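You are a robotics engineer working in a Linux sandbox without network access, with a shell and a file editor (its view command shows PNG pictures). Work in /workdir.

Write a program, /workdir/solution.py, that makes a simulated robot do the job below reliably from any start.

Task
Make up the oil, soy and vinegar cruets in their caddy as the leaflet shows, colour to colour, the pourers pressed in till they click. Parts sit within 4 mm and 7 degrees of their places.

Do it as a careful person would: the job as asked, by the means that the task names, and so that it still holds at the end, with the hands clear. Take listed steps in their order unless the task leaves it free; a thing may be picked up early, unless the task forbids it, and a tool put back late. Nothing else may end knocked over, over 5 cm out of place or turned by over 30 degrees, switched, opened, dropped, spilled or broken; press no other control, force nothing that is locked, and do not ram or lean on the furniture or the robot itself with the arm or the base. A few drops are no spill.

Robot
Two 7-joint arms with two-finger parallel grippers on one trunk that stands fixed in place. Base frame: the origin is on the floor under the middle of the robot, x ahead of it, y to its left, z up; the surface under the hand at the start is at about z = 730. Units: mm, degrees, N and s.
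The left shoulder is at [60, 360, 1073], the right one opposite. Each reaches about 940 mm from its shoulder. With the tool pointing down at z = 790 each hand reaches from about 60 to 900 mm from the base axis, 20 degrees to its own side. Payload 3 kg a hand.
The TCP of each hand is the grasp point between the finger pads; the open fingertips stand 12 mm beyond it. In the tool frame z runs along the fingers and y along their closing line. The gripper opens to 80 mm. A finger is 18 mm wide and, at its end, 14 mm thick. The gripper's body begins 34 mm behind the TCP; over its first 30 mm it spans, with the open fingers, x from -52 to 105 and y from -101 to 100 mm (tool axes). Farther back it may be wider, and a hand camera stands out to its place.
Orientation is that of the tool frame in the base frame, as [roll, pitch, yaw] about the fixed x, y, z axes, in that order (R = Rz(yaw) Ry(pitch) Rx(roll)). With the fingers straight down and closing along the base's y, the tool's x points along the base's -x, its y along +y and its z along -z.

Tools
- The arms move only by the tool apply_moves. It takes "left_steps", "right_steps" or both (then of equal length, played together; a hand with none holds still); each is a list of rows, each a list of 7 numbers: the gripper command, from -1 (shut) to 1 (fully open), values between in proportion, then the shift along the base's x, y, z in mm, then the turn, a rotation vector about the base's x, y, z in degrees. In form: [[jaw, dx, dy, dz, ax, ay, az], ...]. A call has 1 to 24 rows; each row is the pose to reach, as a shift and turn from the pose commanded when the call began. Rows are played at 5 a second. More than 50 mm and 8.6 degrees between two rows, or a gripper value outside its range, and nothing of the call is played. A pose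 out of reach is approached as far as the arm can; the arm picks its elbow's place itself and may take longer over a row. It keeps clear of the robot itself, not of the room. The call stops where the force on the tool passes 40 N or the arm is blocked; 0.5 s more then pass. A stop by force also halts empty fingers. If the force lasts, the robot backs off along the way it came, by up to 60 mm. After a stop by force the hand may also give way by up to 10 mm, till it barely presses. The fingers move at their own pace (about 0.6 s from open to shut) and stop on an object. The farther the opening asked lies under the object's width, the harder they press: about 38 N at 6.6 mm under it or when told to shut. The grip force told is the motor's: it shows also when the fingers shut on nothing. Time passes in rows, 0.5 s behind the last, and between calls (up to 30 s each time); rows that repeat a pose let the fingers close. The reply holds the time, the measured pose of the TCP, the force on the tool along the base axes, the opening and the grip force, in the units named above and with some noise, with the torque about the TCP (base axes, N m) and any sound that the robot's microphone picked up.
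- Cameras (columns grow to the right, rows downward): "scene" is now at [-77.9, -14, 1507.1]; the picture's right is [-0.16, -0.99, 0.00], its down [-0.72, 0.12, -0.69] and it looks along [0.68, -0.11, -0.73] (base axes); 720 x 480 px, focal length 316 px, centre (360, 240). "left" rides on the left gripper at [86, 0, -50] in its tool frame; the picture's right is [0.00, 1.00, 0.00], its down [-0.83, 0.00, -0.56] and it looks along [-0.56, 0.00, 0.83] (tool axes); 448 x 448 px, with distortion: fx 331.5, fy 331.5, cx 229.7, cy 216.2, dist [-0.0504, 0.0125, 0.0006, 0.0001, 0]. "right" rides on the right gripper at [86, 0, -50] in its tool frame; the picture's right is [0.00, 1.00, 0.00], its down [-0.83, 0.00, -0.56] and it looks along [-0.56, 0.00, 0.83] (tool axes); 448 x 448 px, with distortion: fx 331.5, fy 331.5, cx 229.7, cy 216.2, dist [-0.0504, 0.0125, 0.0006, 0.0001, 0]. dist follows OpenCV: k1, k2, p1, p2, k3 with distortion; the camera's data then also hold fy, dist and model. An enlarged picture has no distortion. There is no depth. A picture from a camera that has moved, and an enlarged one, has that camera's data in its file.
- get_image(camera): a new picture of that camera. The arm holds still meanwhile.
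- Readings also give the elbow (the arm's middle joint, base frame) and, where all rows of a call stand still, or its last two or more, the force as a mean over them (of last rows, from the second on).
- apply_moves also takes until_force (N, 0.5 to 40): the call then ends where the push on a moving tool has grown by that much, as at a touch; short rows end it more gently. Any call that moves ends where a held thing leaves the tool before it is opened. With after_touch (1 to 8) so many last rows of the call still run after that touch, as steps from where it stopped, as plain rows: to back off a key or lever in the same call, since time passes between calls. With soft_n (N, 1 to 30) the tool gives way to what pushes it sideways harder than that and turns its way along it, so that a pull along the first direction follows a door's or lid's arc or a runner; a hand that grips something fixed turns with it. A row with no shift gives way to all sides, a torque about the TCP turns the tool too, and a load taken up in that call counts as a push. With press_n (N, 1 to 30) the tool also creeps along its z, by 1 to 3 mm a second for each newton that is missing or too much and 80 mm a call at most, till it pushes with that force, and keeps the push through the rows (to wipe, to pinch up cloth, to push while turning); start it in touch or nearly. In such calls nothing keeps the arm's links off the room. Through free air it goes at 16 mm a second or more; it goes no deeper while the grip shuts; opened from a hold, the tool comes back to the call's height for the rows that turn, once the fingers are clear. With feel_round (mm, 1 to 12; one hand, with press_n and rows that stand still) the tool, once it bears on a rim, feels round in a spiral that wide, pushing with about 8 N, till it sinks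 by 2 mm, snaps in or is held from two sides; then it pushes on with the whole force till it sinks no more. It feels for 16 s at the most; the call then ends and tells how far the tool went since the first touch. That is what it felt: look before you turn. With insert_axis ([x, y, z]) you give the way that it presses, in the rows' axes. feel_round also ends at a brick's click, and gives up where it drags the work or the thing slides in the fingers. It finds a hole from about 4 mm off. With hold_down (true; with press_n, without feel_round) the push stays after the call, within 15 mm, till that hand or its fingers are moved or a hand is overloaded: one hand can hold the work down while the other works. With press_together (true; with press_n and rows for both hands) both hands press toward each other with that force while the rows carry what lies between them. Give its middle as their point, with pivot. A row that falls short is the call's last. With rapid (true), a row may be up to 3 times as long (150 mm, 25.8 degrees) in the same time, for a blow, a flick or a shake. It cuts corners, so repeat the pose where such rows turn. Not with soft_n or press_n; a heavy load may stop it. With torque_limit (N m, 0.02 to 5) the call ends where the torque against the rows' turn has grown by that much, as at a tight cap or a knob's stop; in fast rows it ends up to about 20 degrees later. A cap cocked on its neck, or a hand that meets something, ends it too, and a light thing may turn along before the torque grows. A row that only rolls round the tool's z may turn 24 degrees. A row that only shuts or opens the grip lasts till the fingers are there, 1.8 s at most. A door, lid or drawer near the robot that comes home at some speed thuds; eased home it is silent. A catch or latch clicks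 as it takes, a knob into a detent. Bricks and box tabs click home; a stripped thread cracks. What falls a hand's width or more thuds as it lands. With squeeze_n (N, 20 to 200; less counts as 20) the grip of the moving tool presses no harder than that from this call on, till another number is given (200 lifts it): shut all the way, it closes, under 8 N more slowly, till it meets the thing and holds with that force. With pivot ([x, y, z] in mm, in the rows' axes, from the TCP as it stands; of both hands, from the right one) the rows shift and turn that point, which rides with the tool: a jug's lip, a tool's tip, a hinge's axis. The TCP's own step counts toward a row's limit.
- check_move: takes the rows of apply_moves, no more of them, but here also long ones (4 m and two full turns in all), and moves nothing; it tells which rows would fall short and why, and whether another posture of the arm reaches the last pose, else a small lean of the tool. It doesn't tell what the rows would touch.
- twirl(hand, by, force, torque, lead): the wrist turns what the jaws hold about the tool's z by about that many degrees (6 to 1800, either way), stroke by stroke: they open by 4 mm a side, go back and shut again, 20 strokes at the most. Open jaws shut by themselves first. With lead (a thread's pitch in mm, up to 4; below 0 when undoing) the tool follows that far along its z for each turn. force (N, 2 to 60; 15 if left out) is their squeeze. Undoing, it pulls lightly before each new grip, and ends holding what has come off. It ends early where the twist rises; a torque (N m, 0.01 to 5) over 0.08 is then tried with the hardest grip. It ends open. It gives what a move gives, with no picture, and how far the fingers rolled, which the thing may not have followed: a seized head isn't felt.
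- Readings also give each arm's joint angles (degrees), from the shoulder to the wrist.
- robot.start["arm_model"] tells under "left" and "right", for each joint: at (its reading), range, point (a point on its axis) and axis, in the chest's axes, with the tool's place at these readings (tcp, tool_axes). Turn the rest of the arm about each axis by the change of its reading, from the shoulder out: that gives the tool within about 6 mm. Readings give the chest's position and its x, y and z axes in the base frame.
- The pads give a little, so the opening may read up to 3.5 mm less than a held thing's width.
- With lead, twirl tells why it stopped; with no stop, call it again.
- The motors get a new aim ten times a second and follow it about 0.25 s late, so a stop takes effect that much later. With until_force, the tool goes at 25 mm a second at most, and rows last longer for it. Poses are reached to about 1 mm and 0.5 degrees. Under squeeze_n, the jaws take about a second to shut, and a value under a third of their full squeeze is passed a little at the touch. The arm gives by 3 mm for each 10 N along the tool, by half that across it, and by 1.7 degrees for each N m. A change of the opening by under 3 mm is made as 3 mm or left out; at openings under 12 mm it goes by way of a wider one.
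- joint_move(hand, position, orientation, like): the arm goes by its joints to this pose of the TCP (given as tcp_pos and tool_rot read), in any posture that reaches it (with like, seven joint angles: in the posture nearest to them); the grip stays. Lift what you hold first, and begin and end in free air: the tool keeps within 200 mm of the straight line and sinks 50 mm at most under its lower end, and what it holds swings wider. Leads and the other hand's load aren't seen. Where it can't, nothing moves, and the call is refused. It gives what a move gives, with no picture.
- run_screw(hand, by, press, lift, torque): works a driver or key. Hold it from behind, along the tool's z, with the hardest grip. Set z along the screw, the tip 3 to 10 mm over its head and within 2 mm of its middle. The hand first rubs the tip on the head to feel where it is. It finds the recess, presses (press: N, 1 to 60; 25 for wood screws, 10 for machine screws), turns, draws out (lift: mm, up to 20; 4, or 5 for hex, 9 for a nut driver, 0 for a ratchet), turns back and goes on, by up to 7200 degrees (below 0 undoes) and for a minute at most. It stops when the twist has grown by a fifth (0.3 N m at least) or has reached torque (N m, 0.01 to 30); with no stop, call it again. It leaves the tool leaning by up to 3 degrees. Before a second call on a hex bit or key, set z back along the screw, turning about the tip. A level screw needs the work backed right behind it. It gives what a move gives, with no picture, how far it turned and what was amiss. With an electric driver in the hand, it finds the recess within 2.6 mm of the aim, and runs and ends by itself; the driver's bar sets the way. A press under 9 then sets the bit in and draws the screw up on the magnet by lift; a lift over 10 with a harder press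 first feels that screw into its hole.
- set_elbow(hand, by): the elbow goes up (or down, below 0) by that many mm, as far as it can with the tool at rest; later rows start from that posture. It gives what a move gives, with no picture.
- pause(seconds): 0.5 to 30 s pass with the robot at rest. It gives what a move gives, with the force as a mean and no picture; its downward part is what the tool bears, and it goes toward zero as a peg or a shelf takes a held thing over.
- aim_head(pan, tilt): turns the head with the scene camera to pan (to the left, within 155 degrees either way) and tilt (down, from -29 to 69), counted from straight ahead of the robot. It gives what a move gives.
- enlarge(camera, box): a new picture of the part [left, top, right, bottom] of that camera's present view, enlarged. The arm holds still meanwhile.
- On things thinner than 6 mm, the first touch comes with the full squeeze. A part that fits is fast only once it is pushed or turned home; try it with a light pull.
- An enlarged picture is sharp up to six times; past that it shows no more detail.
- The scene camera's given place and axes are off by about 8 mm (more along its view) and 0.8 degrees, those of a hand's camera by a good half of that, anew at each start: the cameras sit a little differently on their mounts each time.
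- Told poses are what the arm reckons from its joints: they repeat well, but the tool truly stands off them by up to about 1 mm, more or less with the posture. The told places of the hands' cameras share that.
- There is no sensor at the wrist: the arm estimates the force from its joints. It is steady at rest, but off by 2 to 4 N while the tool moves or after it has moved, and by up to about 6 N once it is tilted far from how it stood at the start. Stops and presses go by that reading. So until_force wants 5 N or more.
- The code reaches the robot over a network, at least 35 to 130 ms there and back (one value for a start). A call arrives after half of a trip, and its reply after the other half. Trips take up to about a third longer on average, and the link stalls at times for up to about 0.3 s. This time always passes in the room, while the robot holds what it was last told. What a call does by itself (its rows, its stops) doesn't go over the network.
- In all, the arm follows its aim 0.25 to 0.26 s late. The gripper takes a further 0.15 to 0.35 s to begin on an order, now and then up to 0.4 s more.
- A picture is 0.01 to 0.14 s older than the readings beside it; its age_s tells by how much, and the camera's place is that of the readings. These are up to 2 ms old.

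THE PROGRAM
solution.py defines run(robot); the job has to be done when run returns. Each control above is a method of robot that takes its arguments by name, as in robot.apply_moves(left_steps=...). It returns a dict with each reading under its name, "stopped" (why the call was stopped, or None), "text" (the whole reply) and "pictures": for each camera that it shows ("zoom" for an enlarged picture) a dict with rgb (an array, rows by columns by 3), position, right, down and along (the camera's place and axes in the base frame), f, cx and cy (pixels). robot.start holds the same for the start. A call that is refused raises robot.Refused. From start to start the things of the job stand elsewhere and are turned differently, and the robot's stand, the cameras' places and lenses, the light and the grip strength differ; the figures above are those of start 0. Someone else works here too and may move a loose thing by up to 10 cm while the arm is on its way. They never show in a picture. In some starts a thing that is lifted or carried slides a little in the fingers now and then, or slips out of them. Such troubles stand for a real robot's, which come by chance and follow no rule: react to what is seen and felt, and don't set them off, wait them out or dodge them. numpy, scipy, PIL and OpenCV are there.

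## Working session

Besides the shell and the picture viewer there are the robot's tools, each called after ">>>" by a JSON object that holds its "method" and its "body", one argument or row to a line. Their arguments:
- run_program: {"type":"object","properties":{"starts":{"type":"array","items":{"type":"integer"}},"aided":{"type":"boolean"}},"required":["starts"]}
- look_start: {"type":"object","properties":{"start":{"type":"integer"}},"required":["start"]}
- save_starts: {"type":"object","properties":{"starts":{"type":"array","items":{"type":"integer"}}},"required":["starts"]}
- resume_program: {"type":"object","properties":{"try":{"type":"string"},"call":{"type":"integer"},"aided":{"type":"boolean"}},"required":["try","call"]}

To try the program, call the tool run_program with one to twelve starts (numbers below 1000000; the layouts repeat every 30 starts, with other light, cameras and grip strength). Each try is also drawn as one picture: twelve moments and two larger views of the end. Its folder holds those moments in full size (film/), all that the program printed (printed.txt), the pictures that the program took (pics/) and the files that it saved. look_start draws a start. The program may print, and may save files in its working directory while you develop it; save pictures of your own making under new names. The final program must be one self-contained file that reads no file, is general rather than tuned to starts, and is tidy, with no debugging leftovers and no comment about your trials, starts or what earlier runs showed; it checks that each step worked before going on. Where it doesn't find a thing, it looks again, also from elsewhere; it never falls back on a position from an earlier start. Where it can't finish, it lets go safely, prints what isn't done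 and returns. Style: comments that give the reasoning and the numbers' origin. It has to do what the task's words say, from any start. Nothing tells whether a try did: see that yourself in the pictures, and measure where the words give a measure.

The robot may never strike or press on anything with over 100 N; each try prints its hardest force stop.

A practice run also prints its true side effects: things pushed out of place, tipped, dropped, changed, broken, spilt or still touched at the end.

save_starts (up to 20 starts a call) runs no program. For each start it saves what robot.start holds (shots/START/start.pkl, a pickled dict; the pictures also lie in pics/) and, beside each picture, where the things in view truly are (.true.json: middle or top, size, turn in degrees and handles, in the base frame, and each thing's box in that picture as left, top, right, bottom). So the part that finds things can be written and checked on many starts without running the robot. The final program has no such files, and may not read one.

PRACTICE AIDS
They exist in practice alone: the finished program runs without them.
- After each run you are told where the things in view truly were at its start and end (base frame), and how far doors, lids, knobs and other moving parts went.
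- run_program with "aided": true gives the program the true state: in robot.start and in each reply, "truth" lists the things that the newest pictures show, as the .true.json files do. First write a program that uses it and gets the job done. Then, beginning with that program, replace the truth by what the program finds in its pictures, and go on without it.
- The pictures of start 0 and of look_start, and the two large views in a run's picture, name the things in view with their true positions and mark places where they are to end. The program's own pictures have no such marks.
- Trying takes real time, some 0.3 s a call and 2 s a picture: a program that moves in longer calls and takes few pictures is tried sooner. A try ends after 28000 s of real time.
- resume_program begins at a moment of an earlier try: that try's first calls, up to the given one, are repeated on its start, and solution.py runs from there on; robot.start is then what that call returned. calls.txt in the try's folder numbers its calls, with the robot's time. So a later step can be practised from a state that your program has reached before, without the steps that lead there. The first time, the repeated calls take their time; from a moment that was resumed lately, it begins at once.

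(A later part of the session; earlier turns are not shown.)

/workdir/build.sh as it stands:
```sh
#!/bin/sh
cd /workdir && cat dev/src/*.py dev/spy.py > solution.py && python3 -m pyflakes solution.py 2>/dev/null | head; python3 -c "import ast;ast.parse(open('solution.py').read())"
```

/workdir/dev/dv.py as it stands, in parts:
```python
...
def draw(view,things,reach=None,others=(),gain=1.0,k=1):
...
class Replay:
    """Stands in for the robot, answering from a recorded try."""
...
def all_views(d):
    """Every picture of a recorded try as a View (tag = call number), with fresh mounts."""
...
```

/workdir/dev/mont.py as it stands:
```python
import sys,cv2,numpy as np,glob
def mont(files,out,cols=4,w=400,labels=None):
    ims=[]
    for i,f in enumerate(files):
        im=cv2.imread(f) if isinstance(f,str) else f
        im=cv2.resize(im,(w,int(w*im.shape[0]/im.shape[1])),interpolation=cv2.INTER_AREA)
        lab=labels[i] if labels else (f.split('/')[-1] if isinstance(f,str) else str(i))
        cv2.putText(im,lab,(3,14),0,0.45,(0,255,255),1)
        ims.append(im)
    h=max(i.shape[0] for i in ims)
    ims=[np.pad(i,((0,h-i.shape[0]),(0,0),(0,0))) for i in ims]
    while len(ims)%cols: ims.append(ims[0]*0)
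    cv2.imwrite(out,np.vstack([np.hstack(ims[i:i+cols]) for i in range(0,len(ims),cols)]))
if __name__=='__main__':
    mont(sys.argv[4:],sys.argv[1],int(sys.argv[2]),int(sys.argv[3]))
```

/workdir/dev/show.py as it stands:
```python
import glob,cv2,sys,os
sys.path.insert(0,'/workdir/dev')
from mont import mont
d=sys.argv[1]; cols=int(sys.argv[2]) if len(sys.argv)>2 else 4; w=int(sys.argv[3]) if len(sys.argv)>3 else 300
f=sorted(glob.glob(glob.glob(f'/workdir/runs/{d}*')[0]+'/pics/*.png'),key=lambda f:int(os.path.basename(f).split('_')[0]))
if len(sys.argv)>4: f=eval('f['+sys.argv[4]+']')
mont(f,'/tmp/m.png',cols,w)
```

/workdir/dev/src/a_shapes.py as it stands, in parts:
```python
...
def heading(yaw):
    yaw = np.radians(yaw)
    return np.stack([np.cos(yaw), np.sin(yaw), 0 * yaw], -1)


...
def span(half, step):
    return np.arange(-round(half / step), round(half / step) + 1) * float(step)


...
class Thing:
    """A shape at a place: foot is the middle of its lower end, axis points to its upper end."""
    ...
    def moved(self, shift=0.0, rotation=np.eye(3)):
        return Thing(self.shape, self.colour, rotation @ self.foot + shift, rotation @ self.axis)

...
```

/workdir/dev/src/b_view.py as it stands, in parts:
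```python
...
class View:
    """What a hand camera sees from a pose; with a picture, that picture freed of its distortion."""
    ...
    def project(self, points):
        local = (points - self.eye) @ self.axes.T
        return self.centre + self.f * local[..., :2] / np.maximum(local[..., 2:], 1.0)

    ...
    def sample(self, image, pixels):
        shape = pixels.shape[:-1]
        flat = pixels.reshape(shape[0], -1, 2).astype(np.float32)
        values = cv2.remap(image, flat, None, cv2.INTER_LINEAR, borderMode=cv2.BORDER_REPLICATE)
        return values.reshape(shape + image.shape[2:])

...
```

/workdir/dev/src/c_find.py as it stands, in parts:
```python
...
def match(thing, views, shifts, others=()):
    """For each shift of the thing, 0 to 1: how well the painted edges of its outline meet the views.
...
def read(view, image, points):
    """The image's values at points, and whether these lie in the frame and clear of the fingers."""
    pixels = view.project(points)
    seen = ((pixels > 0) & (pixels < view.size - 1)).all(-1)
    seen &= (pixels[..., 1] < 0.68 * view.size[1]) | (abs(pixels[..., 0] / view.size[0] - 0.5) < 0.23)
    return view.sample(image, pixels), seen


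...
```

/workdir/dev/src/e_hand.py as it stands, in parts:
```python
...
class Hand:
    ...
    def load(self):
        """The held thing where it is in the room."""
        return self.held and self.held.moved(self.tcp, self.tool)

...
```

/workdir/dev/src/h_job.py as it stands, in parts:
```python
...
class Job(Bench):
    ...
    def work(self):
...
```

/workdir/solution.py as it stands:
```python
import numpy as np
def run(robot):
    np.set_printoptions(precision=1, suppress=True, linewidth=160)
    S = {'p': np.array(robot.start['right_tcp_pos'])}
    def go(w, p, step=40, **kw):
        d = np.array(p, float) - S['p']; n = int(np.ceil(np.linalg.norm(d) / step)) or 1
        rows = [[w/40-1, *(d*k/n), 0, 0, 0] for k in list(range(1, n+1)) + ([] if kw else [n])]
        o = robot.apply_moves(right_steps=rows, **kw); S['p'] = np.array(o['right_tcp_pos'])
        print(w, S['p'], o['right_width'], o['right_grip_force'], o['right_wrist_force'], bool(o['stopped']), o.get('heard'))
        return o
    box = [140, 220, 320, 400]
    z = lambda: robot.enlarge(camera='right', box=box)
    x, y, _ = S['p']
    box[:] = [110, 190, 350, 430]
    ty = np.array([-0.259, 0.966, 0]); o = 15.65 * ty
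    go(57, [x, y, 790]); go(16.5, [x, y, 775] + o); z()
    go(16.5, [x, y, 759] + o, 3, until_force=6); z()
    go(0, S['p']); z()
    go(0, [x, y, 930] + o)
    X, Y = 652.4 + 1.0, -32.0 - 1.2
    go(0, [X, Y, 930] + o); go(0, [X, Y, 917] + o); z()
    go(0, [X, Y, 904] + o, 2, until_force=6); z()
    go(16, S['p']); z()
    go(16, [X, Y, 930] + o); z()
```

View /tmp/m.png

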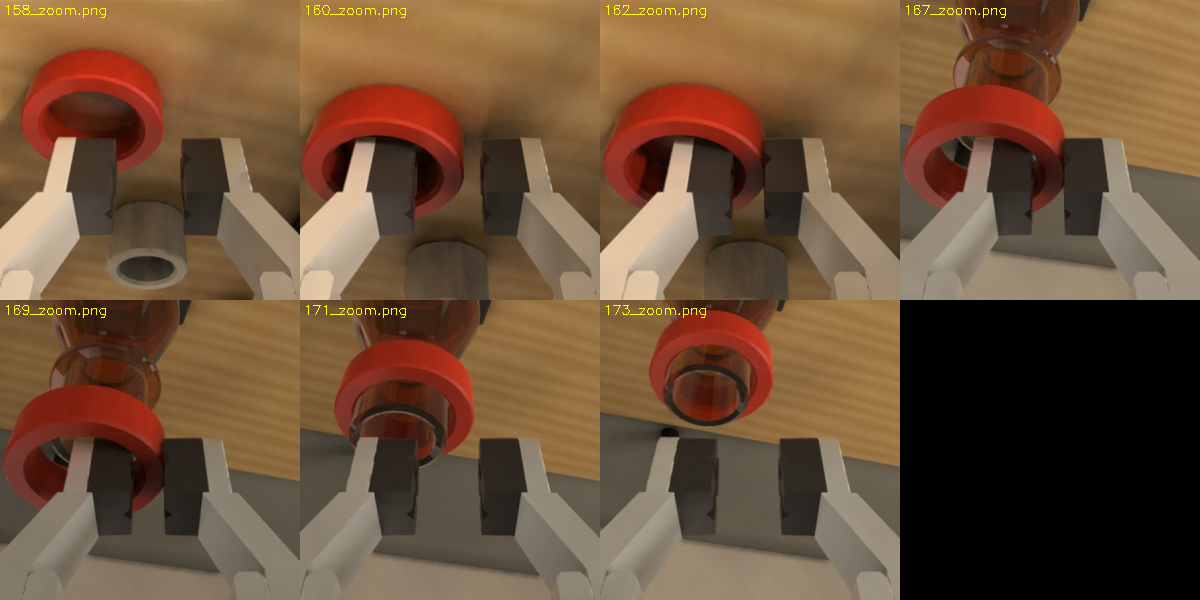

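```bash
cd /workdir
python3 - <<'E'
s=open('solution.py').read()
i=s.index("    W = 32") if "    W = 32" in s else s.index("    box[:]")
s=s[:i]+'''    box[:] = [160, 240, 300, 380]
    for W in (17, 16, 15, 14, 13):
        go(24, S['p']); go(W, S['p'])
    z()
    go(24, S['p']); W = 15.5
    go(W, S['p']); z()
    go(W, [x, y, 985])
    X, Y = 652.0, -206.5
    go(W, [X, Y, 985]); go(W, [X, Y, 972]); z()
    go(W, [X, Y, 932], 2, until_force=6); z()
    go(28, S['p']); z()
    go(28, [X, Y, 975]); z()
'''
open('solution.py','w').write(s)
E
```

```text
(no output)
```

>>> {"method": "resume_program", "body": {
  "try": "runs/013_start0",
  "call": 675
}}

```text
start 0: the program ran to its end; ended at 1038 s after 24 calls; force stops 0; side effects: none; picture: runs/019_start0/film.png
truly, at the start (base frame, mm): oil cruet middle [680.0, 246.0, 812.0], turned 144.0 degrees; drip ring middle [632.0, -342.0, 748.0], turned -77.0 degrees; dust cap middle [866.0, -41.0, 745.0], turned 12.0 degrees; soy cruet middle [708.0, 112.0, 812.0], turned -147.0 degrees; drip ring middle [574.0, -563.0, 736.0], turned -165.0 degrees; dust cap middle [800.0, -431.0, 757.0], turned 66.0 degrees; vinegar cruet middle [511.0, -111.0, 812.0], turned 104.0 degrees; drip ring middle [505.0, -373.0, 748.0], turned 159.0 degrees; dust cap middle [737.0, -433.0, 757.0], turned -75.0 degrees; pourer middle [770.0, -253.0, 758.0], turned -165.0 degrees; pourer middle [759.0, -385.0, 758.0], turned 152.0 degrees; pourer middle [671.0, -505.0, 758.0], turned 6.0 degrees; bottle caddy middle [653.0, -120.0, 762.0], turned -90.0 degrees; long bamboo board middle [673.0, -120.0, 745.0], turned -90.0 degrees
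truly, at the end (base frame, mm): oil cruet middle [653.0, -32.0, 826.0], turned 129.0 degrees; drip ring middle [631.0, -338.0, 748.0], turned -90.0 degrees; dust cap middle [866.0, -41.0, 745.0], turned 12.0 degrees; soy cruet middle [653.0, -119.0, 826.0], turned -177.0 degrees; drip ring middle [573.0, -563.0, 736.0], turned -165.0 degrees; dust cap middle [800.0, -431.0, 757.0], turned 66.0 degrees; vinegar cruet middle [653.0, -207.0, 826.0], turned 90.0 degrees; dust cap middle [654.0, -207.0, 953.0], turned -75.0 degrees; pourer middle [653.0, -32.0, 911.0], turned 27.0 degrees; pourer middle [653.0, -119.0, 911.0], turned 0.0 degrees; pourer middle [653.0, -207.0, 911.0], turned 19.0 degrees; bottle caddy middle [653.0, -120.0, 762.0], turned -90.0 degrees; long bamboo board middle [673.0, -120.0, 745.0], turned -90.0 degrees; cruet leaflet middle [943.0, -420.0, 863.0], turned -90.0 degrees
truly, parts that move: door lever turns from 0 (shut) to 40 (open) degrees: -0 at the start, -0 to -0 on the way, -0 at the end
24 [ 735.3 -432.3  766.5] 24.2 0.1 [0.4, 0.7, -1.3] False None
17 [ 735.3 -432.3  766.5] 17.2 0.0 [0.4, 0.7, -1.3] False None
24 [ 735.3 -432.3  766.5] 24.2 0.0 [0.3, 0.8, -1.3] False None
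16 [ 735.3 -432.3  766.5] 15.0 5.6 [0.5, 0.7, -1.2] False None
24 [ 735.3 -432.3  766.5] 24.0 0.0 [0.4, 0.7, -1.3] False None
15 [ 735.3 -432.3  766.5] 15.8 2.9 [0.4, 0.8, -1.1] False None
24 [ 735.3 -432.3  766.5] 23.8 0.2 [0.4, 0.7, -1.3] False None
14 [ 735.3 -432.3  766.5] 15.0 5.6 [0.4, 0.7, -1.3] False None
24 [ 735.3 -432.3  766.5] 24.0 0.1 [0.4, 0.7, -1.3] False None
13 [ 735.3 -432.3  766.5] 14.2 8.4 [0.4, 0.7, -1.4] False None
24 [ 735.3 -432.3  766.5] 24.2 0.0 [0.4, 0.7, -1.4] False None
15.5 [ 735.3 -432.3  766.5] 16.0 2.2 [0.4, 0.7, -1.4] False None
15.5 [ 735.1 -433.1  985.4] 16.0 2.9 [-0.1, 1.6, -0.7] False None
15.5 [ 652.  -205.8  984.1] 16.0 2.8 [0.0, 1.1, -1.0] False None
15.5 [ 651.8 -206.3  972.2] 16.0 2.7 [-0.7, 1.1, -0.7] False None
15.5 [ 652.7 -206.9  961.1] 16.5 4.8 [-0.1, 0.8, -1.0] True None
28 [ 651.7 -206.9  961.1] 27.5 0.0 [0.2, 0.7, -0.5] False None
28 [ 652.4 -206.2  975. ] 27.5 0.0 [-0.3, 1.5, -2.5] False None
```

```bash
cd /workdir && python3 dev/show.py 019 3 340
```

```text
(no output)
```

View /tmp/m.png

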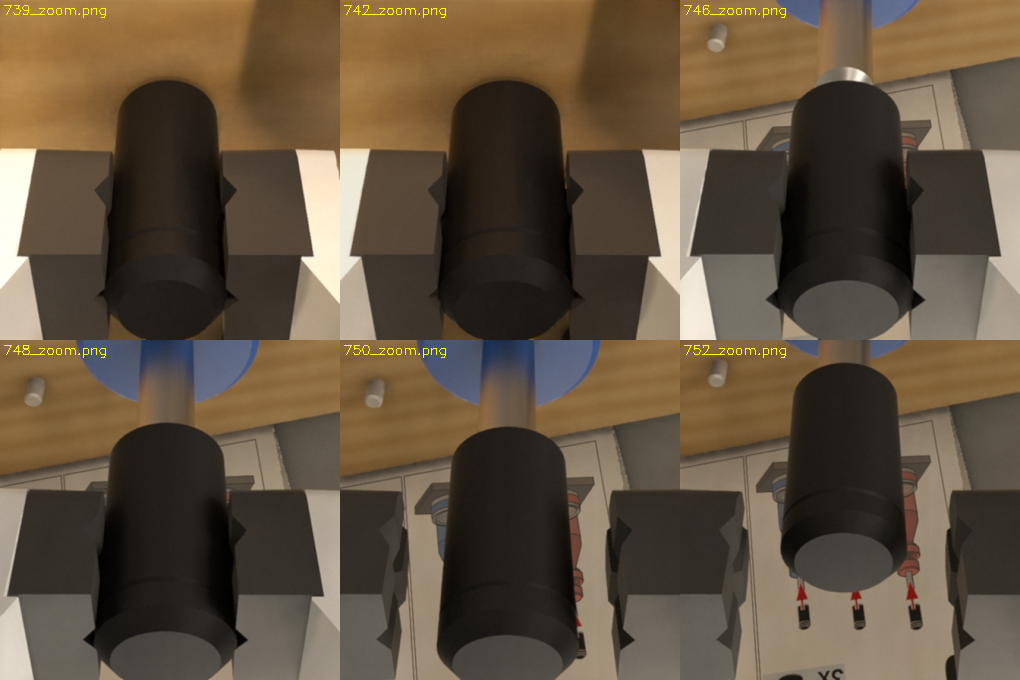

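```bash
cd /workdir && tail -2 runs/019_start0/calls.txt && python3 - <<'E'
s=open('solution.py').read()
i=s.index("    box[:]")
s=s[:i]+'''    box[:] = [140, 170, 320, 350]
    X, Y = 652.0, -206.5
    go(28, [X, Y, 992]); go(0, [X, Y, 992]); z()
    for F in (5, 8, 12, 16, 20, 25, 30):
        go(0, [X, Y, S['p'][2] - 30], 1.5, until_force=F)
    z()
    go(0, [X, Y, 985]); z()
'''
open('solution.py','w').write(s)
E
```

```text
698 1037.5 s apply_moves
699 1037.5 s enlarge
```

>>> {"method": "resume_program", "body": {
  "try": "runs/019_start0",
  "call": 698
}}

```text
start 0: the program ran to its end; ended at 1059 s after 13 calls; force stops 0; side effects: none; picture: runs/020_start0/film.png
truly, at the start (base frame, mm): oil cruet middle [680.0, 246.0, 812.0], turned 144.0 degrees; drip ring middle [632.0, -342.0, 748.0], turned -77.0 degrees; dust cap middle [866.0, -41.0, 745.0], turned 12.0 degrees; soy cruet middle [708.0, 112.0, 812.0], turned -147.0 degrees; drip ring middle [574.0, -563.0, 736.0], turned -165.0 degrees; dust cap middle [800.0, -431.0, 757.0], turned 66.0 degrees; vinegar cruet middle [511.0, -111.0, 812.0], turned 104.0 degrees; drip ring middle [505.0, -373.0, 748.0], turned 159.0 degrees; dust cap middle [737.0, -433.0, 757.0], turned -75.0 degrees; pourer middle [770.0, -253.0, 758.0], turned -165.0 degrees; pourer middle [759.0, -385.0, 758.0], turned 152.0 degrees; pourer middle [671.0, -505.0, 758.0], turned 6.0 degrees; bottle caddy middle [653.0, -120.0, 762.0], turned -90.0 degrees; long bamboo board middle [673.0, -120.0, 745.0], turned -90.0 degrees
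truly, at the end (base frame, mm): oil cruet middle [653.0, -32.0, 826.0], turned 129.0 degrees; drip ring middle [631.0, -338.0, 748.0], turned -90.0 degrees; dust cap middle [866.0, -41.0, 745.0], turned 12.0 degrees; soy cruet middle [653.0, -119.0, 826.0], turned -177.0 degrees; drip ring middle [573.0, -563.0, 736.0], turned -165.0 degrees; dust cap middle [800.0, -431.0, 757.0], turned 66.0 degrees; vinegar cruet middle [653.0, -207.0, 826.0], turned 90.0 degrees; drip ring middle [505.0, -371.0, 748.0], turned 165.0 degrees; dust cap middle [654.0, -207.0, 933.0], turned -75.0 degrees; pourer middle [653.0, -32.0, 911.0], turned 27.0 degrees; pourer middle [653.0, -119.0, 911.0], turned 0.0 degrees; pourer middle [653.0, -207.0, 911.0], turned 18.0 degrees; bottle caddy middle [653.0, -120.0, 762.0], turned -90.0 degrees; long bamboo board middle [673.0, -120.0, 745.0], turned -90.0 degrees; cruet leaflet middle [943.0, -420.0, 863.0], turned -90.0 degrees
28 [ 652.3 -206.6  992.2] 27.5 0.0 [0.0, -0.3, -0.2] False None
0 [ 652.3 -206.6  992.2] 0.0 29.8 [0.1, -0.3, -0.2] False None
0 [ 651.9 -206.7  980.2] 0.0 29.4 [0.7, 0.1, -1.1] True None
0 [ 652.  -206.7  978.4] 0.0 29.2 [0.4, 0.7, -1.4] True None
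0 [ 652.3 -206.9  975.8] 0.0 29.1 [0.7, 1.0, -1.3] True None
0 [ 651.7 -206.5  959.8] 0.0 29.9 [-0.8, 1.6, 0.3] True None
0 [ 653.4 -206.3  959.9] 0.0 29.8 [0.1, 0.5, -0.4] True None
0 [ 653.2 -206.7  959.8] 0.0 29.8 [-1.2, -0.3, 1.3] True None
0 [ 653.5 -206.9  959.8] 0.0 29.4 [0.7, 0.5, 2.6] True None
0 [ 649.9 -205.4  983.7] 0.0 29.2 [0.8, 0.2, -2.5] False None
```

```bash
cd /workdir && python3 dev/show.py 020 3 340
```

```text
(no output)
```

View /tmp/m.png

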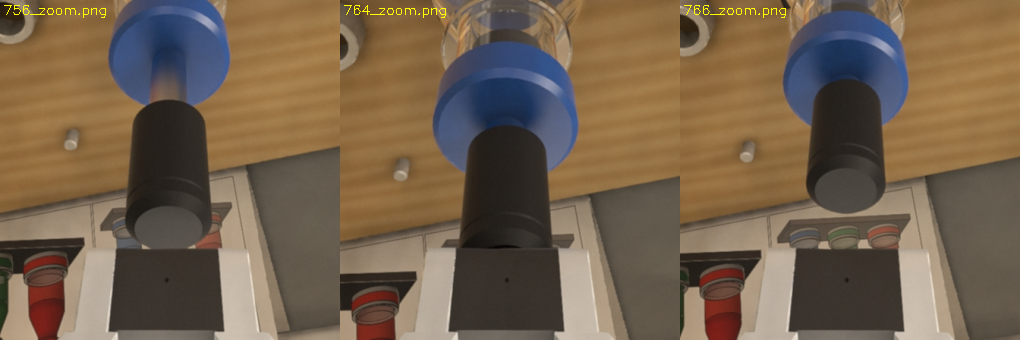

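```bash
cd /workdir
python3 - <<'E'
import pickle,numpy as np
from scipy.spatial.transform import Rotation as R
np.set_printoptions(precision=2,suppress=True,linewidth=200)
log=pickle.load(open('runs/013_start0/spy.pkl','rb'))
h='right'
p=np.array(log[0][2][h+'_tcp_pos']); cmd=p.copy(); out=[]
for i,(n,kw,o) in enumerate(log):
    if n!='apply_moves' or h+'_steps' not in kw: continue
    r=np.array(kw[h+'_steps']); q=np.array(o[h+'_tcp_pos'])
    cmd=cmd+r[-1,1:4]
    if o['stopped']: cmd=q.copy()
    out.append((i,*(q-cmd),*(q-p-r[-1,1:4]),np.linalg.norm(r[-1,1:4]),bool(o['stopped']),'until_force' in kw)); p=q
out=np.array(out,float)
print(out[60:85])
a=out[(out[:,7]>1)&(out[:,8]==0)&(out[:,0]<380)]
print('vs cmd',a[:,1:4].mean(0),a[:,1:4].std(0),'vs meas',a[:,4:7].std(0), 'lag1',[np.corrcoef(a[1:,k],a[:-1,k])[0,1].round(2) for k in range(1,7)])
E
```

```text
[[169.    -0.52   0.12  -0.06   0.52  -0.16  -0.16  53.59   0.     0.  ]
 [172.    -0.43   0.51  -0.22   0.09   0.39  -0.16  37.63   0.     0.  ]
 [175.    -0.38   0.     0.18   0.05  -0.5    0.4   53.63   0.     0.  ]
 [176.    -0.84  -0.2    0.16  -0.45  -0.2   -0.01  39.89   0.     0.  ]
 [178.    -0.81   0.39  -0.12   0.03   0.59  -0.29   7.92   0.     0.  ]
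 [179.    -0.28  -0.12   0.19   0.53  -0.51   0.31  21.72   0.     1.  ]
 [180.    -0.58   0.58   1.69  -0.3    0.7    1.5    0.     0.     0.  ]
 [181.    -0.78   0.58   1.69  -0.2    0.     0.     0.     0.     0.  ]
 [183.    -0.58   0.38   0.49   0.2   -0.2   -1.2   50.     0.     0.  ]
 [184.    -0.78   0.38  -0.01  -0.2    0.    -0.5   18.8    0.     0.  ]
 [185.    -0.93   0.71  -0.28  -0.15   0.33  -0.27  53.99   0.     0.  ]
 [188.     0.02   0.16  -0.05   0.95  -0.55   0.23  37.61   0.     0.  ]
 [191.    -0.77   0.4   -0.15  -0.79   0.25  -0.1   53.25   0.     0.  ]
 [192.    -0.46   0.55   0.04   0.31   0.15   0.18  39.39   0.     0.  ]
 [194.    -0.12   0.77   0.2    0.34   0.22   0.16   8.08   0.     0.  ]
 [195.    -0.28   0.38  -0.03  -0.16  -0.38  -0.24  22.17   0.     1.  ]
 [196.     0.22   0.68   1.57   0.5    0.3    1.6    0.     0.     0.  ]
 [197.    -0.08   0.38   0.07  -0.3   -0.3   -1.5    0.     0.     0.  ]
 [199.    -0.38   0.78  -0.23  -0.3    0.4   -0.3   50.     0.     0.  ]
 [200.    -0.98   0.78  -0.33  -0.6    0.    -0.1   19.8    0.     0.  ]
 [201.    -0.56   0.58  -0.29   0.42  -0.21   0.04 230.86   0.     0.  ]
 [204.    -0.39   0.4    0.05   0.17  -0.18   0.34  37.54   0.     0.  ]
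 [207.    -0.47   0.39  -0.06  -0.08  -0.01  -0.11  89.38   0.     0.  ]
 [209.    -0.13   0.69   0.24   0.35   0.31   0.31   7.81   0.     0.  ]
 [210.    -0.08   0.7   -0.15   0.05   0.01  -0.39  22.31   0.     1.  ]]
vs cmd [-0.45  0.23  0.14] [0.38 0.44 0.43] vs meas [0.37 0.47 0.42] lag1 [np.float64(0.53), np.float64(0.39), np.float64(0.59), np.float64(-0.39), np.float64(-0.56), np.float64(-0.38)]
```

```bash
cd /workdir && cp -r dev/src dev/src_013 && cat > /tmp/t.py <<'E'
exec(open('/workdir/dev/dv.py').read())
import io,contextlib
caps=[]
_fit=fit
def fit(things,views,*a,**k):
    r=_fit(things,views,*a,**k)
    caps.append((sys._getframe(1).f_code.co_name,R.i,[t.moved() for t in things],views,r)); return r
R=Replay('/workdir/runs/013_start0'); J=Job(R)
try:
    with contextlib.redirect_stdout(io.StringIO()): J.work()
except Diverged as e: print('div',e)
keep=[(n,i,[(t.shape.name,t.colour,t.foot,t.axis) for t in th],v,r) for n,i,th,v,r in caps if n in('put','gauge','pick')]
for k in keep:
    for v in k[3]: v.held=[]
pickle.dump((keep,{h.side:h.mount for h in J.hands}),open('/tmp/caps.pkl','wb'))
print([(k[0],k[1],k[2][0][0]) for k in keep if k[0]=='put'])
E
export OMP_NUM_THREADS=1 OPENBLAS_NUM_THREADS=1; time python3 /tmp/t.py; python3 - <<'E'
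import json
for t in json.load(open('/workdir/shots/11/pics/000_scene.true.json'))['things']: print({k:v for k,v in t.items() if k!='box'})
E
```

```text
[('put', 69, 'well'), ('put', 74, 'cruet'), ('put', 92, 'well'), ('put', 97, 'cruet'), ('put', 115, 'well'), ('put', 120, 'cruet'), ('put', 371, 'pourer'), ('put', 394, 'pourer'), ('put', 412, 'cruet'), ('put', 418, 'pourer'), ('put', 441, 'pourer'), ('put', 464, 'pourer'), ('put', 482, 'cruet'), ('put', 488, 'pourer'), ('put', 546, 'pourer'), ('put', 564, 'cruet'), ('put', 570, 'pourer')]
{'name': 'oil cruet', 'centre': [938.0, 194.0, 755.0], 'size': [52.0, 52.0, 140.0], 'yaw': -91.0, 'tilt': 91, 'foot_top_z': [723.0, 788.0]}
{'name': 'drip ring', 'centre': [522.0, -308.0, 748.0], 'size': [41.0, 41.0, 12.0], 'yaw': -167.0, 'tilt': 0, 'foot_top_z': [742.0, 754.0]}
{'name': 'dust cap', 'centre': [732.0, -223.0, 757.0], 'size': [17.0, 17.0, 31.0], 'yaw': -127.0, 'tilt': 0, 'foot_top_z': [742.0, 773.0]}
{'name': 'soy cruet', 'centre': [724.0, 274.0, 812.0], 'size': [52.0, 52.0, 140.0], 'yaw': 62.0, 'tilt': 0, 'foot_top_z': [742.0, 882.0]}
{'name': 'drip ring', 'centre': [531.0, -374.0, 748.0], 'size': [41.0, 41.0, 12.0], 'yaw': 110.0, 'tilt': 0, 'foot_top_z': [742.0, 754.0]}
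{'name': 'dust cap', 'centre': [650.0, -329.0, 757.0], 'size': [17.0, 17.0, 31.0], 'yaw': -17.0, 'tilt': 0, 'foot_top_z': [742.0, 773.0]}
{'name': 'vinegar cruet', 'centre': [416.0, -276.0, 756.0], 'size': [52.0, 52.0, 140.0], 'yaw': 90.0, 'tilt': 90, 'foot_top_z': [726.0, 786.0]}
{'name': 'drip ring', 'centre': [553.0, -466.0, 748.0], 'size': [41.0, 41.0, 12.0], 'yaw': -171.0, 'tilt': 0, 'foot_top_z': [742.0, 754.0]}
{'name': 'dust cap', 'centre': [792.0, -511.0, 757.0], 'size': [17.0, 17.0, 31.0], 'yaw': -90.0, 'tilt': 0, 'foot_top_z': [742.0, 773.0]}
{'name': 'pourer', 'centre': [744.0, -326.0, 758.0], 'size': [33.0, 33.0, 64.0], 'yaw': -114.0, 'tilt': 90, 'foot_top_z': [742.0, 775.0]}
{'name': 'pourer', 'centre': [728.0, -395.0, 758.0], 'size': [33.0, 33.0, 64.0], 'yaw': -124.0, 'tilt': 90, 'foot_top_z': [742.0, 775.0]}
{'name': 'pourer', 'centre': [733.0, -499.0, 758.0], 'size': [33.0, 33.0, 64.0], 'yaw': 26.0, 'tilt': 90, 'foot_top_z': [742.0, 775.0]}
{'name': 'bottle caddy', 'centre': [653.0, -120.0, 762.0], 'size': [270.0, 90.0, 40.0], 'yaw': -90.0, 'tilt': 0, 'foot_top_z': [742.0, 782.0]}
{'name': 'long bamboo board', 'centre': [673.0, -120.0, 745.0], 'size': [800.0, 340.0, 31.0], 'yaw': -90.0, 'tilt': 0, 'foot_top_z': [730.0, 761.0]}
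real	2m13.568s
user	2m8.382s
sys	0m5.386s
```

```bash
cd /workdir && cat > /tmp/t2.py <<'E'
exec(open('/workdir/dev/dv.py').read())
keep,M=pickle.load(open('/tmp/caps.pkl','rb'))
SH={s.name:s for s in (CRUET,RING,POURER,CAP,WELL)}
ims=[]
for n,i,th,v,r in keep:
    if n=='put' and i in (69,97,412,482,564,570):
        t=Thing(SH[th[0][0]],*th[0][1:]); print(i,t.foot,t.axis,r)
        ims.append(draw(v[0],[t]))
mont(ims,'/tmp/m.png',3,448)
E
python3 /tmp/t2.py
```

```text
69 [650.59 -30.96 742.11] [0. 0. 1.] [np.float64(0.8713066691534714)]
97 [ 650.52 -118.75  755.83] [0. 0. 1.] [np.float64(0.7652442152951849)]
412 [652.23 -32.54 752.14] [0. 0. 1.] [np.float64(0.8008209843728833)]
482 [ 651.75 -118.68  751.99] [0. 0. 1.] [np.float64(0.7704953235465211)]
564 [ 651.72 -206.28  751.91] [ 0. -0.  1.] [np.float64(0.8263420766848474)]
570 [ 651.49 -206.62  879.11] [-0.01 -0.01  1.  ] [np.float64(0.7520367297651039)]
```

View /tmp/m.png

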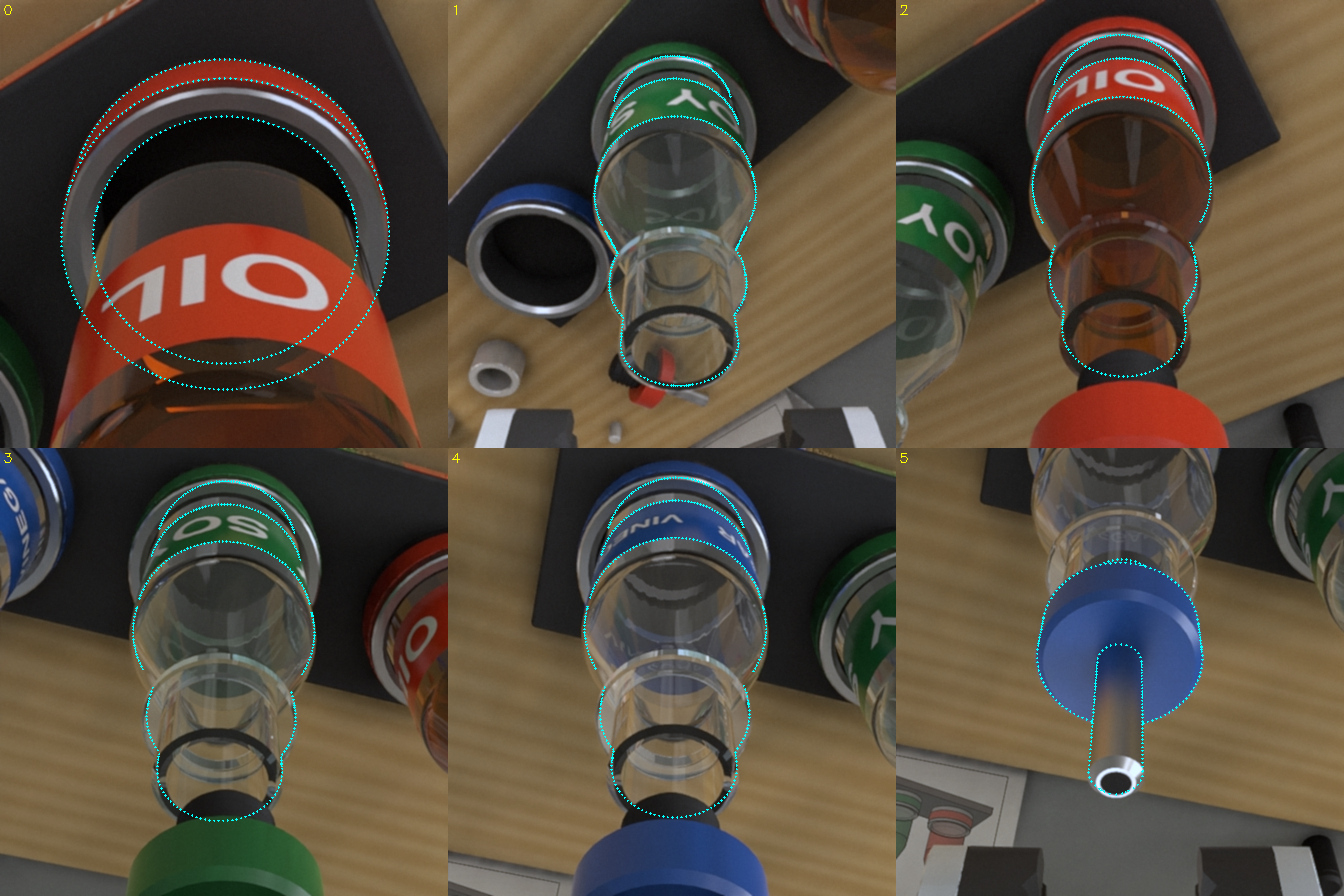

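```bash
cd /workdir && cat > /tmp/t3.py <<'E'
exec(open('/workdir/dev/dv.py').read())
keep,M=pickle.load(open('/tmp/caps.pkl','rb'))
def pv(f):
    j=json.load(open(f.replace('.png','.json'))); j['rgb']=cv2.imread(f)[:,:,::-1]
    return View(M['right'],np.array([0,0,2000.]),DOWN,80,None,j)
print(open('runs/016_start0/pics/163_zoom.json').read()[:400])
F=['runs/016_start0/pics/163_zoom.png','runs/016_start0/pics/168_zoom.png','runs/018_start0/pics/173_zoom.png']
V=[pv(f) for f in F]+[k[3][0] for k in keep if k[0]=='put' and k[1] in(482,564,97)]
C=[(652,-31.6)]*3+[(650.5,-118.75),(651.5,-118.7),(651.5,-206.6)]
ims=[]
for v,c in zip(V,C):
    g=np.stack(np.meshgrid(np.linspace(-18,18,432),np.linspace(-18,18,432),indexing='ij'),-1)
    P=np.concatenate([c-g,np.full((432,432,1),896.)],-1)
    im=v.sample(v.rgb,v.project(P)); im=(255*np.clip(im/255,0,1)**.7).astype(np.uint8)[:,:,::-1].copy()
    for r in (10,12,14): 
        for a in range(0,360,10): cv2.circle(im,(int(216+12*r*np.cos(np.radians(a))),int(216+12*r*np.sin(np.radians(a)))),1,(255,255,0),-1)
    ims.append(im)
mont(ims,'/tmp/m.png',3,432)
E
python3 /tmp/t3.py
```

```text
{"position": [568.4, -54.4, 962.9], "right": [-0.258, 0.9661, 0.0003], "down": [0.7985, 0.2131, 0.5629], "along": [0.5439, 0.1455, -0.8265], "f": 811.0, "cx": 223.2, "cy": -9.5, "age_s": 0.027}
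```

View /tmp/m.png

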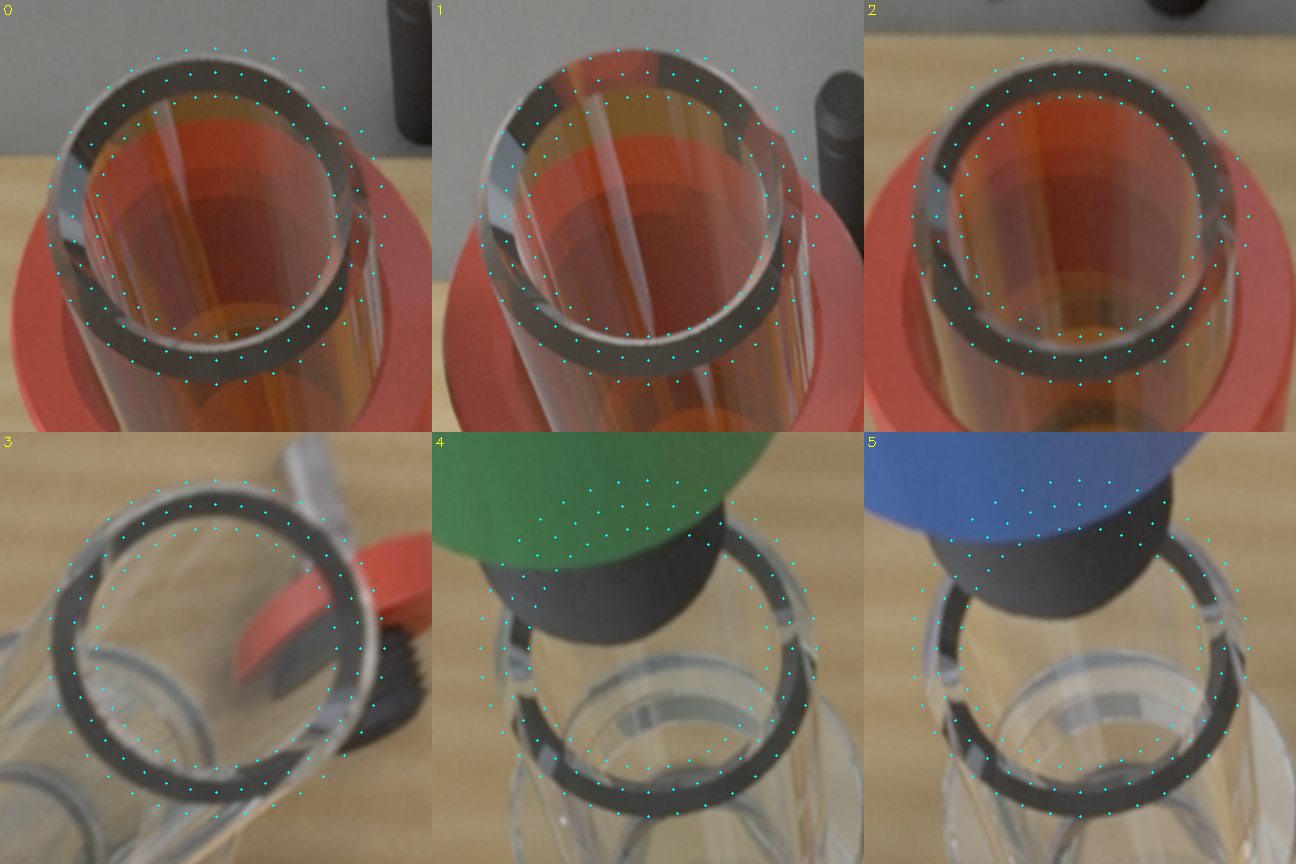

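```bash
cd /workdir && cat > /tmp/t4.py <<'E'
exec(open('/workdir/dev/dv.py').read())
keep,M=pickle.load(open('/tmp/caps.pkl','rb'))
V,_=all_views('runs/013_start0'); log=pickle.load(open('runs/013_start0/spy.pkl','rb'))
T={}; t=0
for i,(n,k,o) in enumerate(log): t=o.get('t',t); T[i]=t
P=[Thing(POURER,c,np.array(m)-32*heading(y),heading(y)) for c,m,y in (('red',(770,-253,758.3),15),('green',(759,-385,758.3),-28),('blue',(671,-505,758.3),186))]
for v in V:
    v.mount=M[v.hand]
    if v.tag>530 or v.zoom and v.tag>60: continue
    row=[]
    for p in P:
        side=np.cross(UP,p.axis); sh=span(30,1)[:,None]*side
        s,e=match(p,[v],sh)
        row.append('%+4d (%.2f)'%(span(30,1)[s.argmax()],s.max()) if e>0.7 and s.max()>0.42 else '    -      ')
    if any('(' in r for r in row): print(v.tag,T[v.tag],*row)
E
export OMP_NUM_THREADS=1; python3 /tmp/t4.py
```

```text
17 21.0     -         +3 (0.62)   -2 (0.62)
19 23.2   +1 (0.64)   +0 (0.63)   -1 (0.62)
21 25.4   +1 (0.66)   +0 (0.62)     -      
23 27.4   +2 (0.60)   +0 (0.57)     -      
25 29.6   +2 (0.62)   +1 (0.58)   -2 (0.62)
27 31.6     -         +3 (0.59)   -2 (0.59)
32 44.6   +0 (0.63)     -           -      
34 48.6   -1 (0.58)   -3 (0.54)     -      
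41 62.4   +1 (0.65)     -           -      
102 186.5  +11 (0.66)   +9 (0.61)   -6 (0.56)
124 218.4     -        +11 (0.61)   -7 (0.55)
137 237.7     -        +10 (0.62)     -      
140 242.1     -           -         -7 (0.54)
153 260.9     -        +10 (0.62)     -      
156 265.0     -           -         -8 (0.53)
170 285.5     -        +10 (0.61)     -      
173 289.6     -           -         -7 (0.54)
186 309.4     -        +10 (0.62)     -      
189 313.5     -           -         -7 (0.54)
275 426.2     -        +11 (0.60)     -      
289 444.7     -        +11 (0.60)     -      
303 463.4     -        +11 (0.59)     -      
318 483.5  +11 (0.59)  +11 (0.58)     -      
321 487.1     -        +10 (0.42)   -9 (0.59)
333 506.3  +11 (0.54)     -           -      
336 509.8     -           -         -8 (0.58)
349 527.3  +13 (0.61)     -           -      
352 530.8  +12 (0.59)     -           -      
420 653.0     -        +10 (0.60)     -      
423 656.5     -        +10 (0.51)     -      
489 768.0     -           -         -9 (0.58)
492 771.5     -           -        -10 (0.57)
512 794.0     -           -         -9 (0.65)
514 796.2     -           -         -9 (0.60)
520 802.5     -           -         -9 (0.59)
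522 804.9     -           -        -10 (0.64)
526 812.0     -           -         -9 (0.58)
529 815.5     -           -        -10 (0.51)
```

```bash
cd /workdir
python3 - <<'E'
import pickle,numpy as np
np.set_printoptions(precision=0,suppress=True,linewidth=200)
log=pickle.load(open('runs/013_start0/spy.pkl','rb'))
print(np.array(log[0][2]['arm_model']['left']['range']).T)
last=None
for i,(n,kw,o) in enumerate(log[:410]):
    if n=='apply_moves' and 'left_steps' in kw:
        j=np.array(o['left_joint angles'])
        if last is None or abs(j-last).max()>12: print(i,np.array(o['left_tcp_pos']),np.array(o['left_tool_rot']),j,np.array(o['left_elbow'])); last=j
E
```

```text
[[-164.  -99. -164.    6. -164.  -33. -209.]
 [ 164.   99.  164.  174.  164.  179.  119.]]
1 [ 429.  500. 1080.] [-180.   -0.  180.] [ -2. -28. -17. 145.  -9.  63. -13.] [ -22.  381. 1388.]
5 [ 450.  359. 1090.] [ 180.    0. -180.] [  5. -29.  -4. 145.  -2.  64.   2.] [ -21.  373. 1389.]
7 [ 450.  120. 1091.] [ 180.   -0. -180.] [ 17. -17.  14. 133.   4.  63.  28.] [  41.  345. 1399.]
9 [ 650.  120. 1060.] [-180.  -20.  180.] [13. 30.  9. 76.  3. 93. 22.] [ 279.  296. 1307.]
11 [ 650.  360. 1059.] [-180.  -20.  180.] [-2. 21.  2. 90. -0. 90.  0.] [ 249.  363. 1339.]
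13 [ 650.  600. 1060.] [-180.  -20.  180.] [-16.  30.  -6.  76.  -4.  93. -21.] [ 276.  429. 1308.]
15 [ 430.  500. 1080.] [ 180.   -0. -180.] [-14. -27.  -6. 144.  -3.  63. -18.] [ -11.  351. 1392.]
29 [ 600. -112.  942.] [ 180.    0. -146.] [ 24.  40.  22.  83. -16.  61.  84.] [ 285.  225. 1268.]
31 [472. -73. 959.] [-180.   20.  178.] [ 22.  13.  26. 124. -36.  35.  74.] [ 180.  272. 1364.]
33 [609.  42. 923.] [180.  20. 108.] [-20.  30.  49. 119. -16.  27. -36.] [ 276.  371. 1318.]
35 [ 678.   21. 1008.] [180.  -0.  73.] [ -4.  40.  45.  82. -29.  70. -63.] [ 310.  321. 1279.]
37 [ 430.  500. 1081.] [180.   0. 180.] [-50. -31.  26. 144.  14.  64. -33.] [  25.  262. 1383.]
52 [648. 250. 935.] [-180.   -0.  170.] [-32.  25.  45. 115. -23.  49.  15.] [ 249.  408. 1335.]
55 [676. 277. 936.] [180.   0.  95.] [-43.  35.  56. 109. -36.  56. -55.] [ 269.  458. 1304.]
58 [679. 246. 910.] [180.   0. 165.] [-28.  32.  42. 108. -28.  50.  13.] [ 281.  413. 1307.]
65 [652. -30. 963.] [-180.    0.  150.] [ -0.  44.  46.  84. -33.  66.  21.] [ 321.  303. 1261.]
74 [678. 122. 936.] [180.   0. 159.] [-17.  37.  45.  99. -31.  57.  18.] [ 303.  375. 1291.]
77 [710. 143. 935.] [-180.    0.   84.] [-24.  47.  55.  91. -41.  64. -55.] [ 328.  405. 1255.]
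80 [706. 112. 930.] [-180.    0.  165.] [-12.  42.  42.  90. -31.  60.  23.] [ 322.  361. 1268.]
88 [ 652. -119.  997.] [180.  -0. 135.] [ 15.  53.  44.  60. -34.  78.   7.] [ 324.  231. 1215.]
97 [ 430.  500. 1080.] [ 180.    0. -180.] [-48. -30.  25. 144.  14.  64. -32.] [  24.  267. 1384.]
149 [ 430.  500. 1180.] [ 180.    0. -180.] [-49. -33.  22. 132.  12.  79. -32.] [  13.  260. 1380.]
167 [ 430.  500. 1079.] [-180.    0.  180.] [-47. -30.  24. 145.  13.  64. -32.] [  21.  270. 1384.]
198 [ 430.  500. 1180.] [-180.    0.  180.] [-47. -32.  21. 132.  11.  79. -32.] [  11.  263. 1381.]
215 [ 430.  500. 1080.] [-180.   -0. -180.] [-46. -29.  23. 144.  12.  64. -31.] [  21.  274. 1386.]
242 [ 430.  500. 1180.] [-180.   -0. -180.] [-46. -32.  20. 132.  11.  79. -31.] [  11.  267. 1382.]
244 [ 430.  500. 1080.] [180.  -0. 180.] [-46. -30.  24. 144.  12.  64. -31.] [  22.  271. 1385.]
271 [ 430.  500. 1180.] [180.  -0. 180.] [-47. -32.  21. 132.  11.  79. -31.] [  11.  265. 1382.]
273 [ 430.  500. 1079.] [-180.    0. -180.] [-46. -30.  23. 144.  13.  64. -31.] [  22.  272. 1385.]
300 [ 430.  500. 1179.] [-180.    0. -180.] [-47. -32.  21. 132.  12.  79. -31.] [  11.  265. 1381.]
316 [ 430.  499. 1080.] [180.   0. 180.] [-46. -30.  23. 144.  12.  64. -31.] [  20.  273. 1385.]
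344 [ 430.  500. 1180.] [180.   0. 180.] [-46. -32.  20. 132.  11.  79. -31.] [   9.  266. 1382.]
401 [ 387. -159.  822.] [-180.   -0.  135.] [-80. -43. 136. 110.  43.  44. -14.] [  73.   94. 1262.]
407 [ 387. -159.  998.] [-180.    0.  135.] [-70. -27. 122. 108.  26.  60.  -4.] [  64.  166. 1336.]
408 [651. -31. 997.] [180.   0. 150.] [-108.  -45.  126.   82.   37.   72.  -16.] [ 205.  136. 1261.]
```

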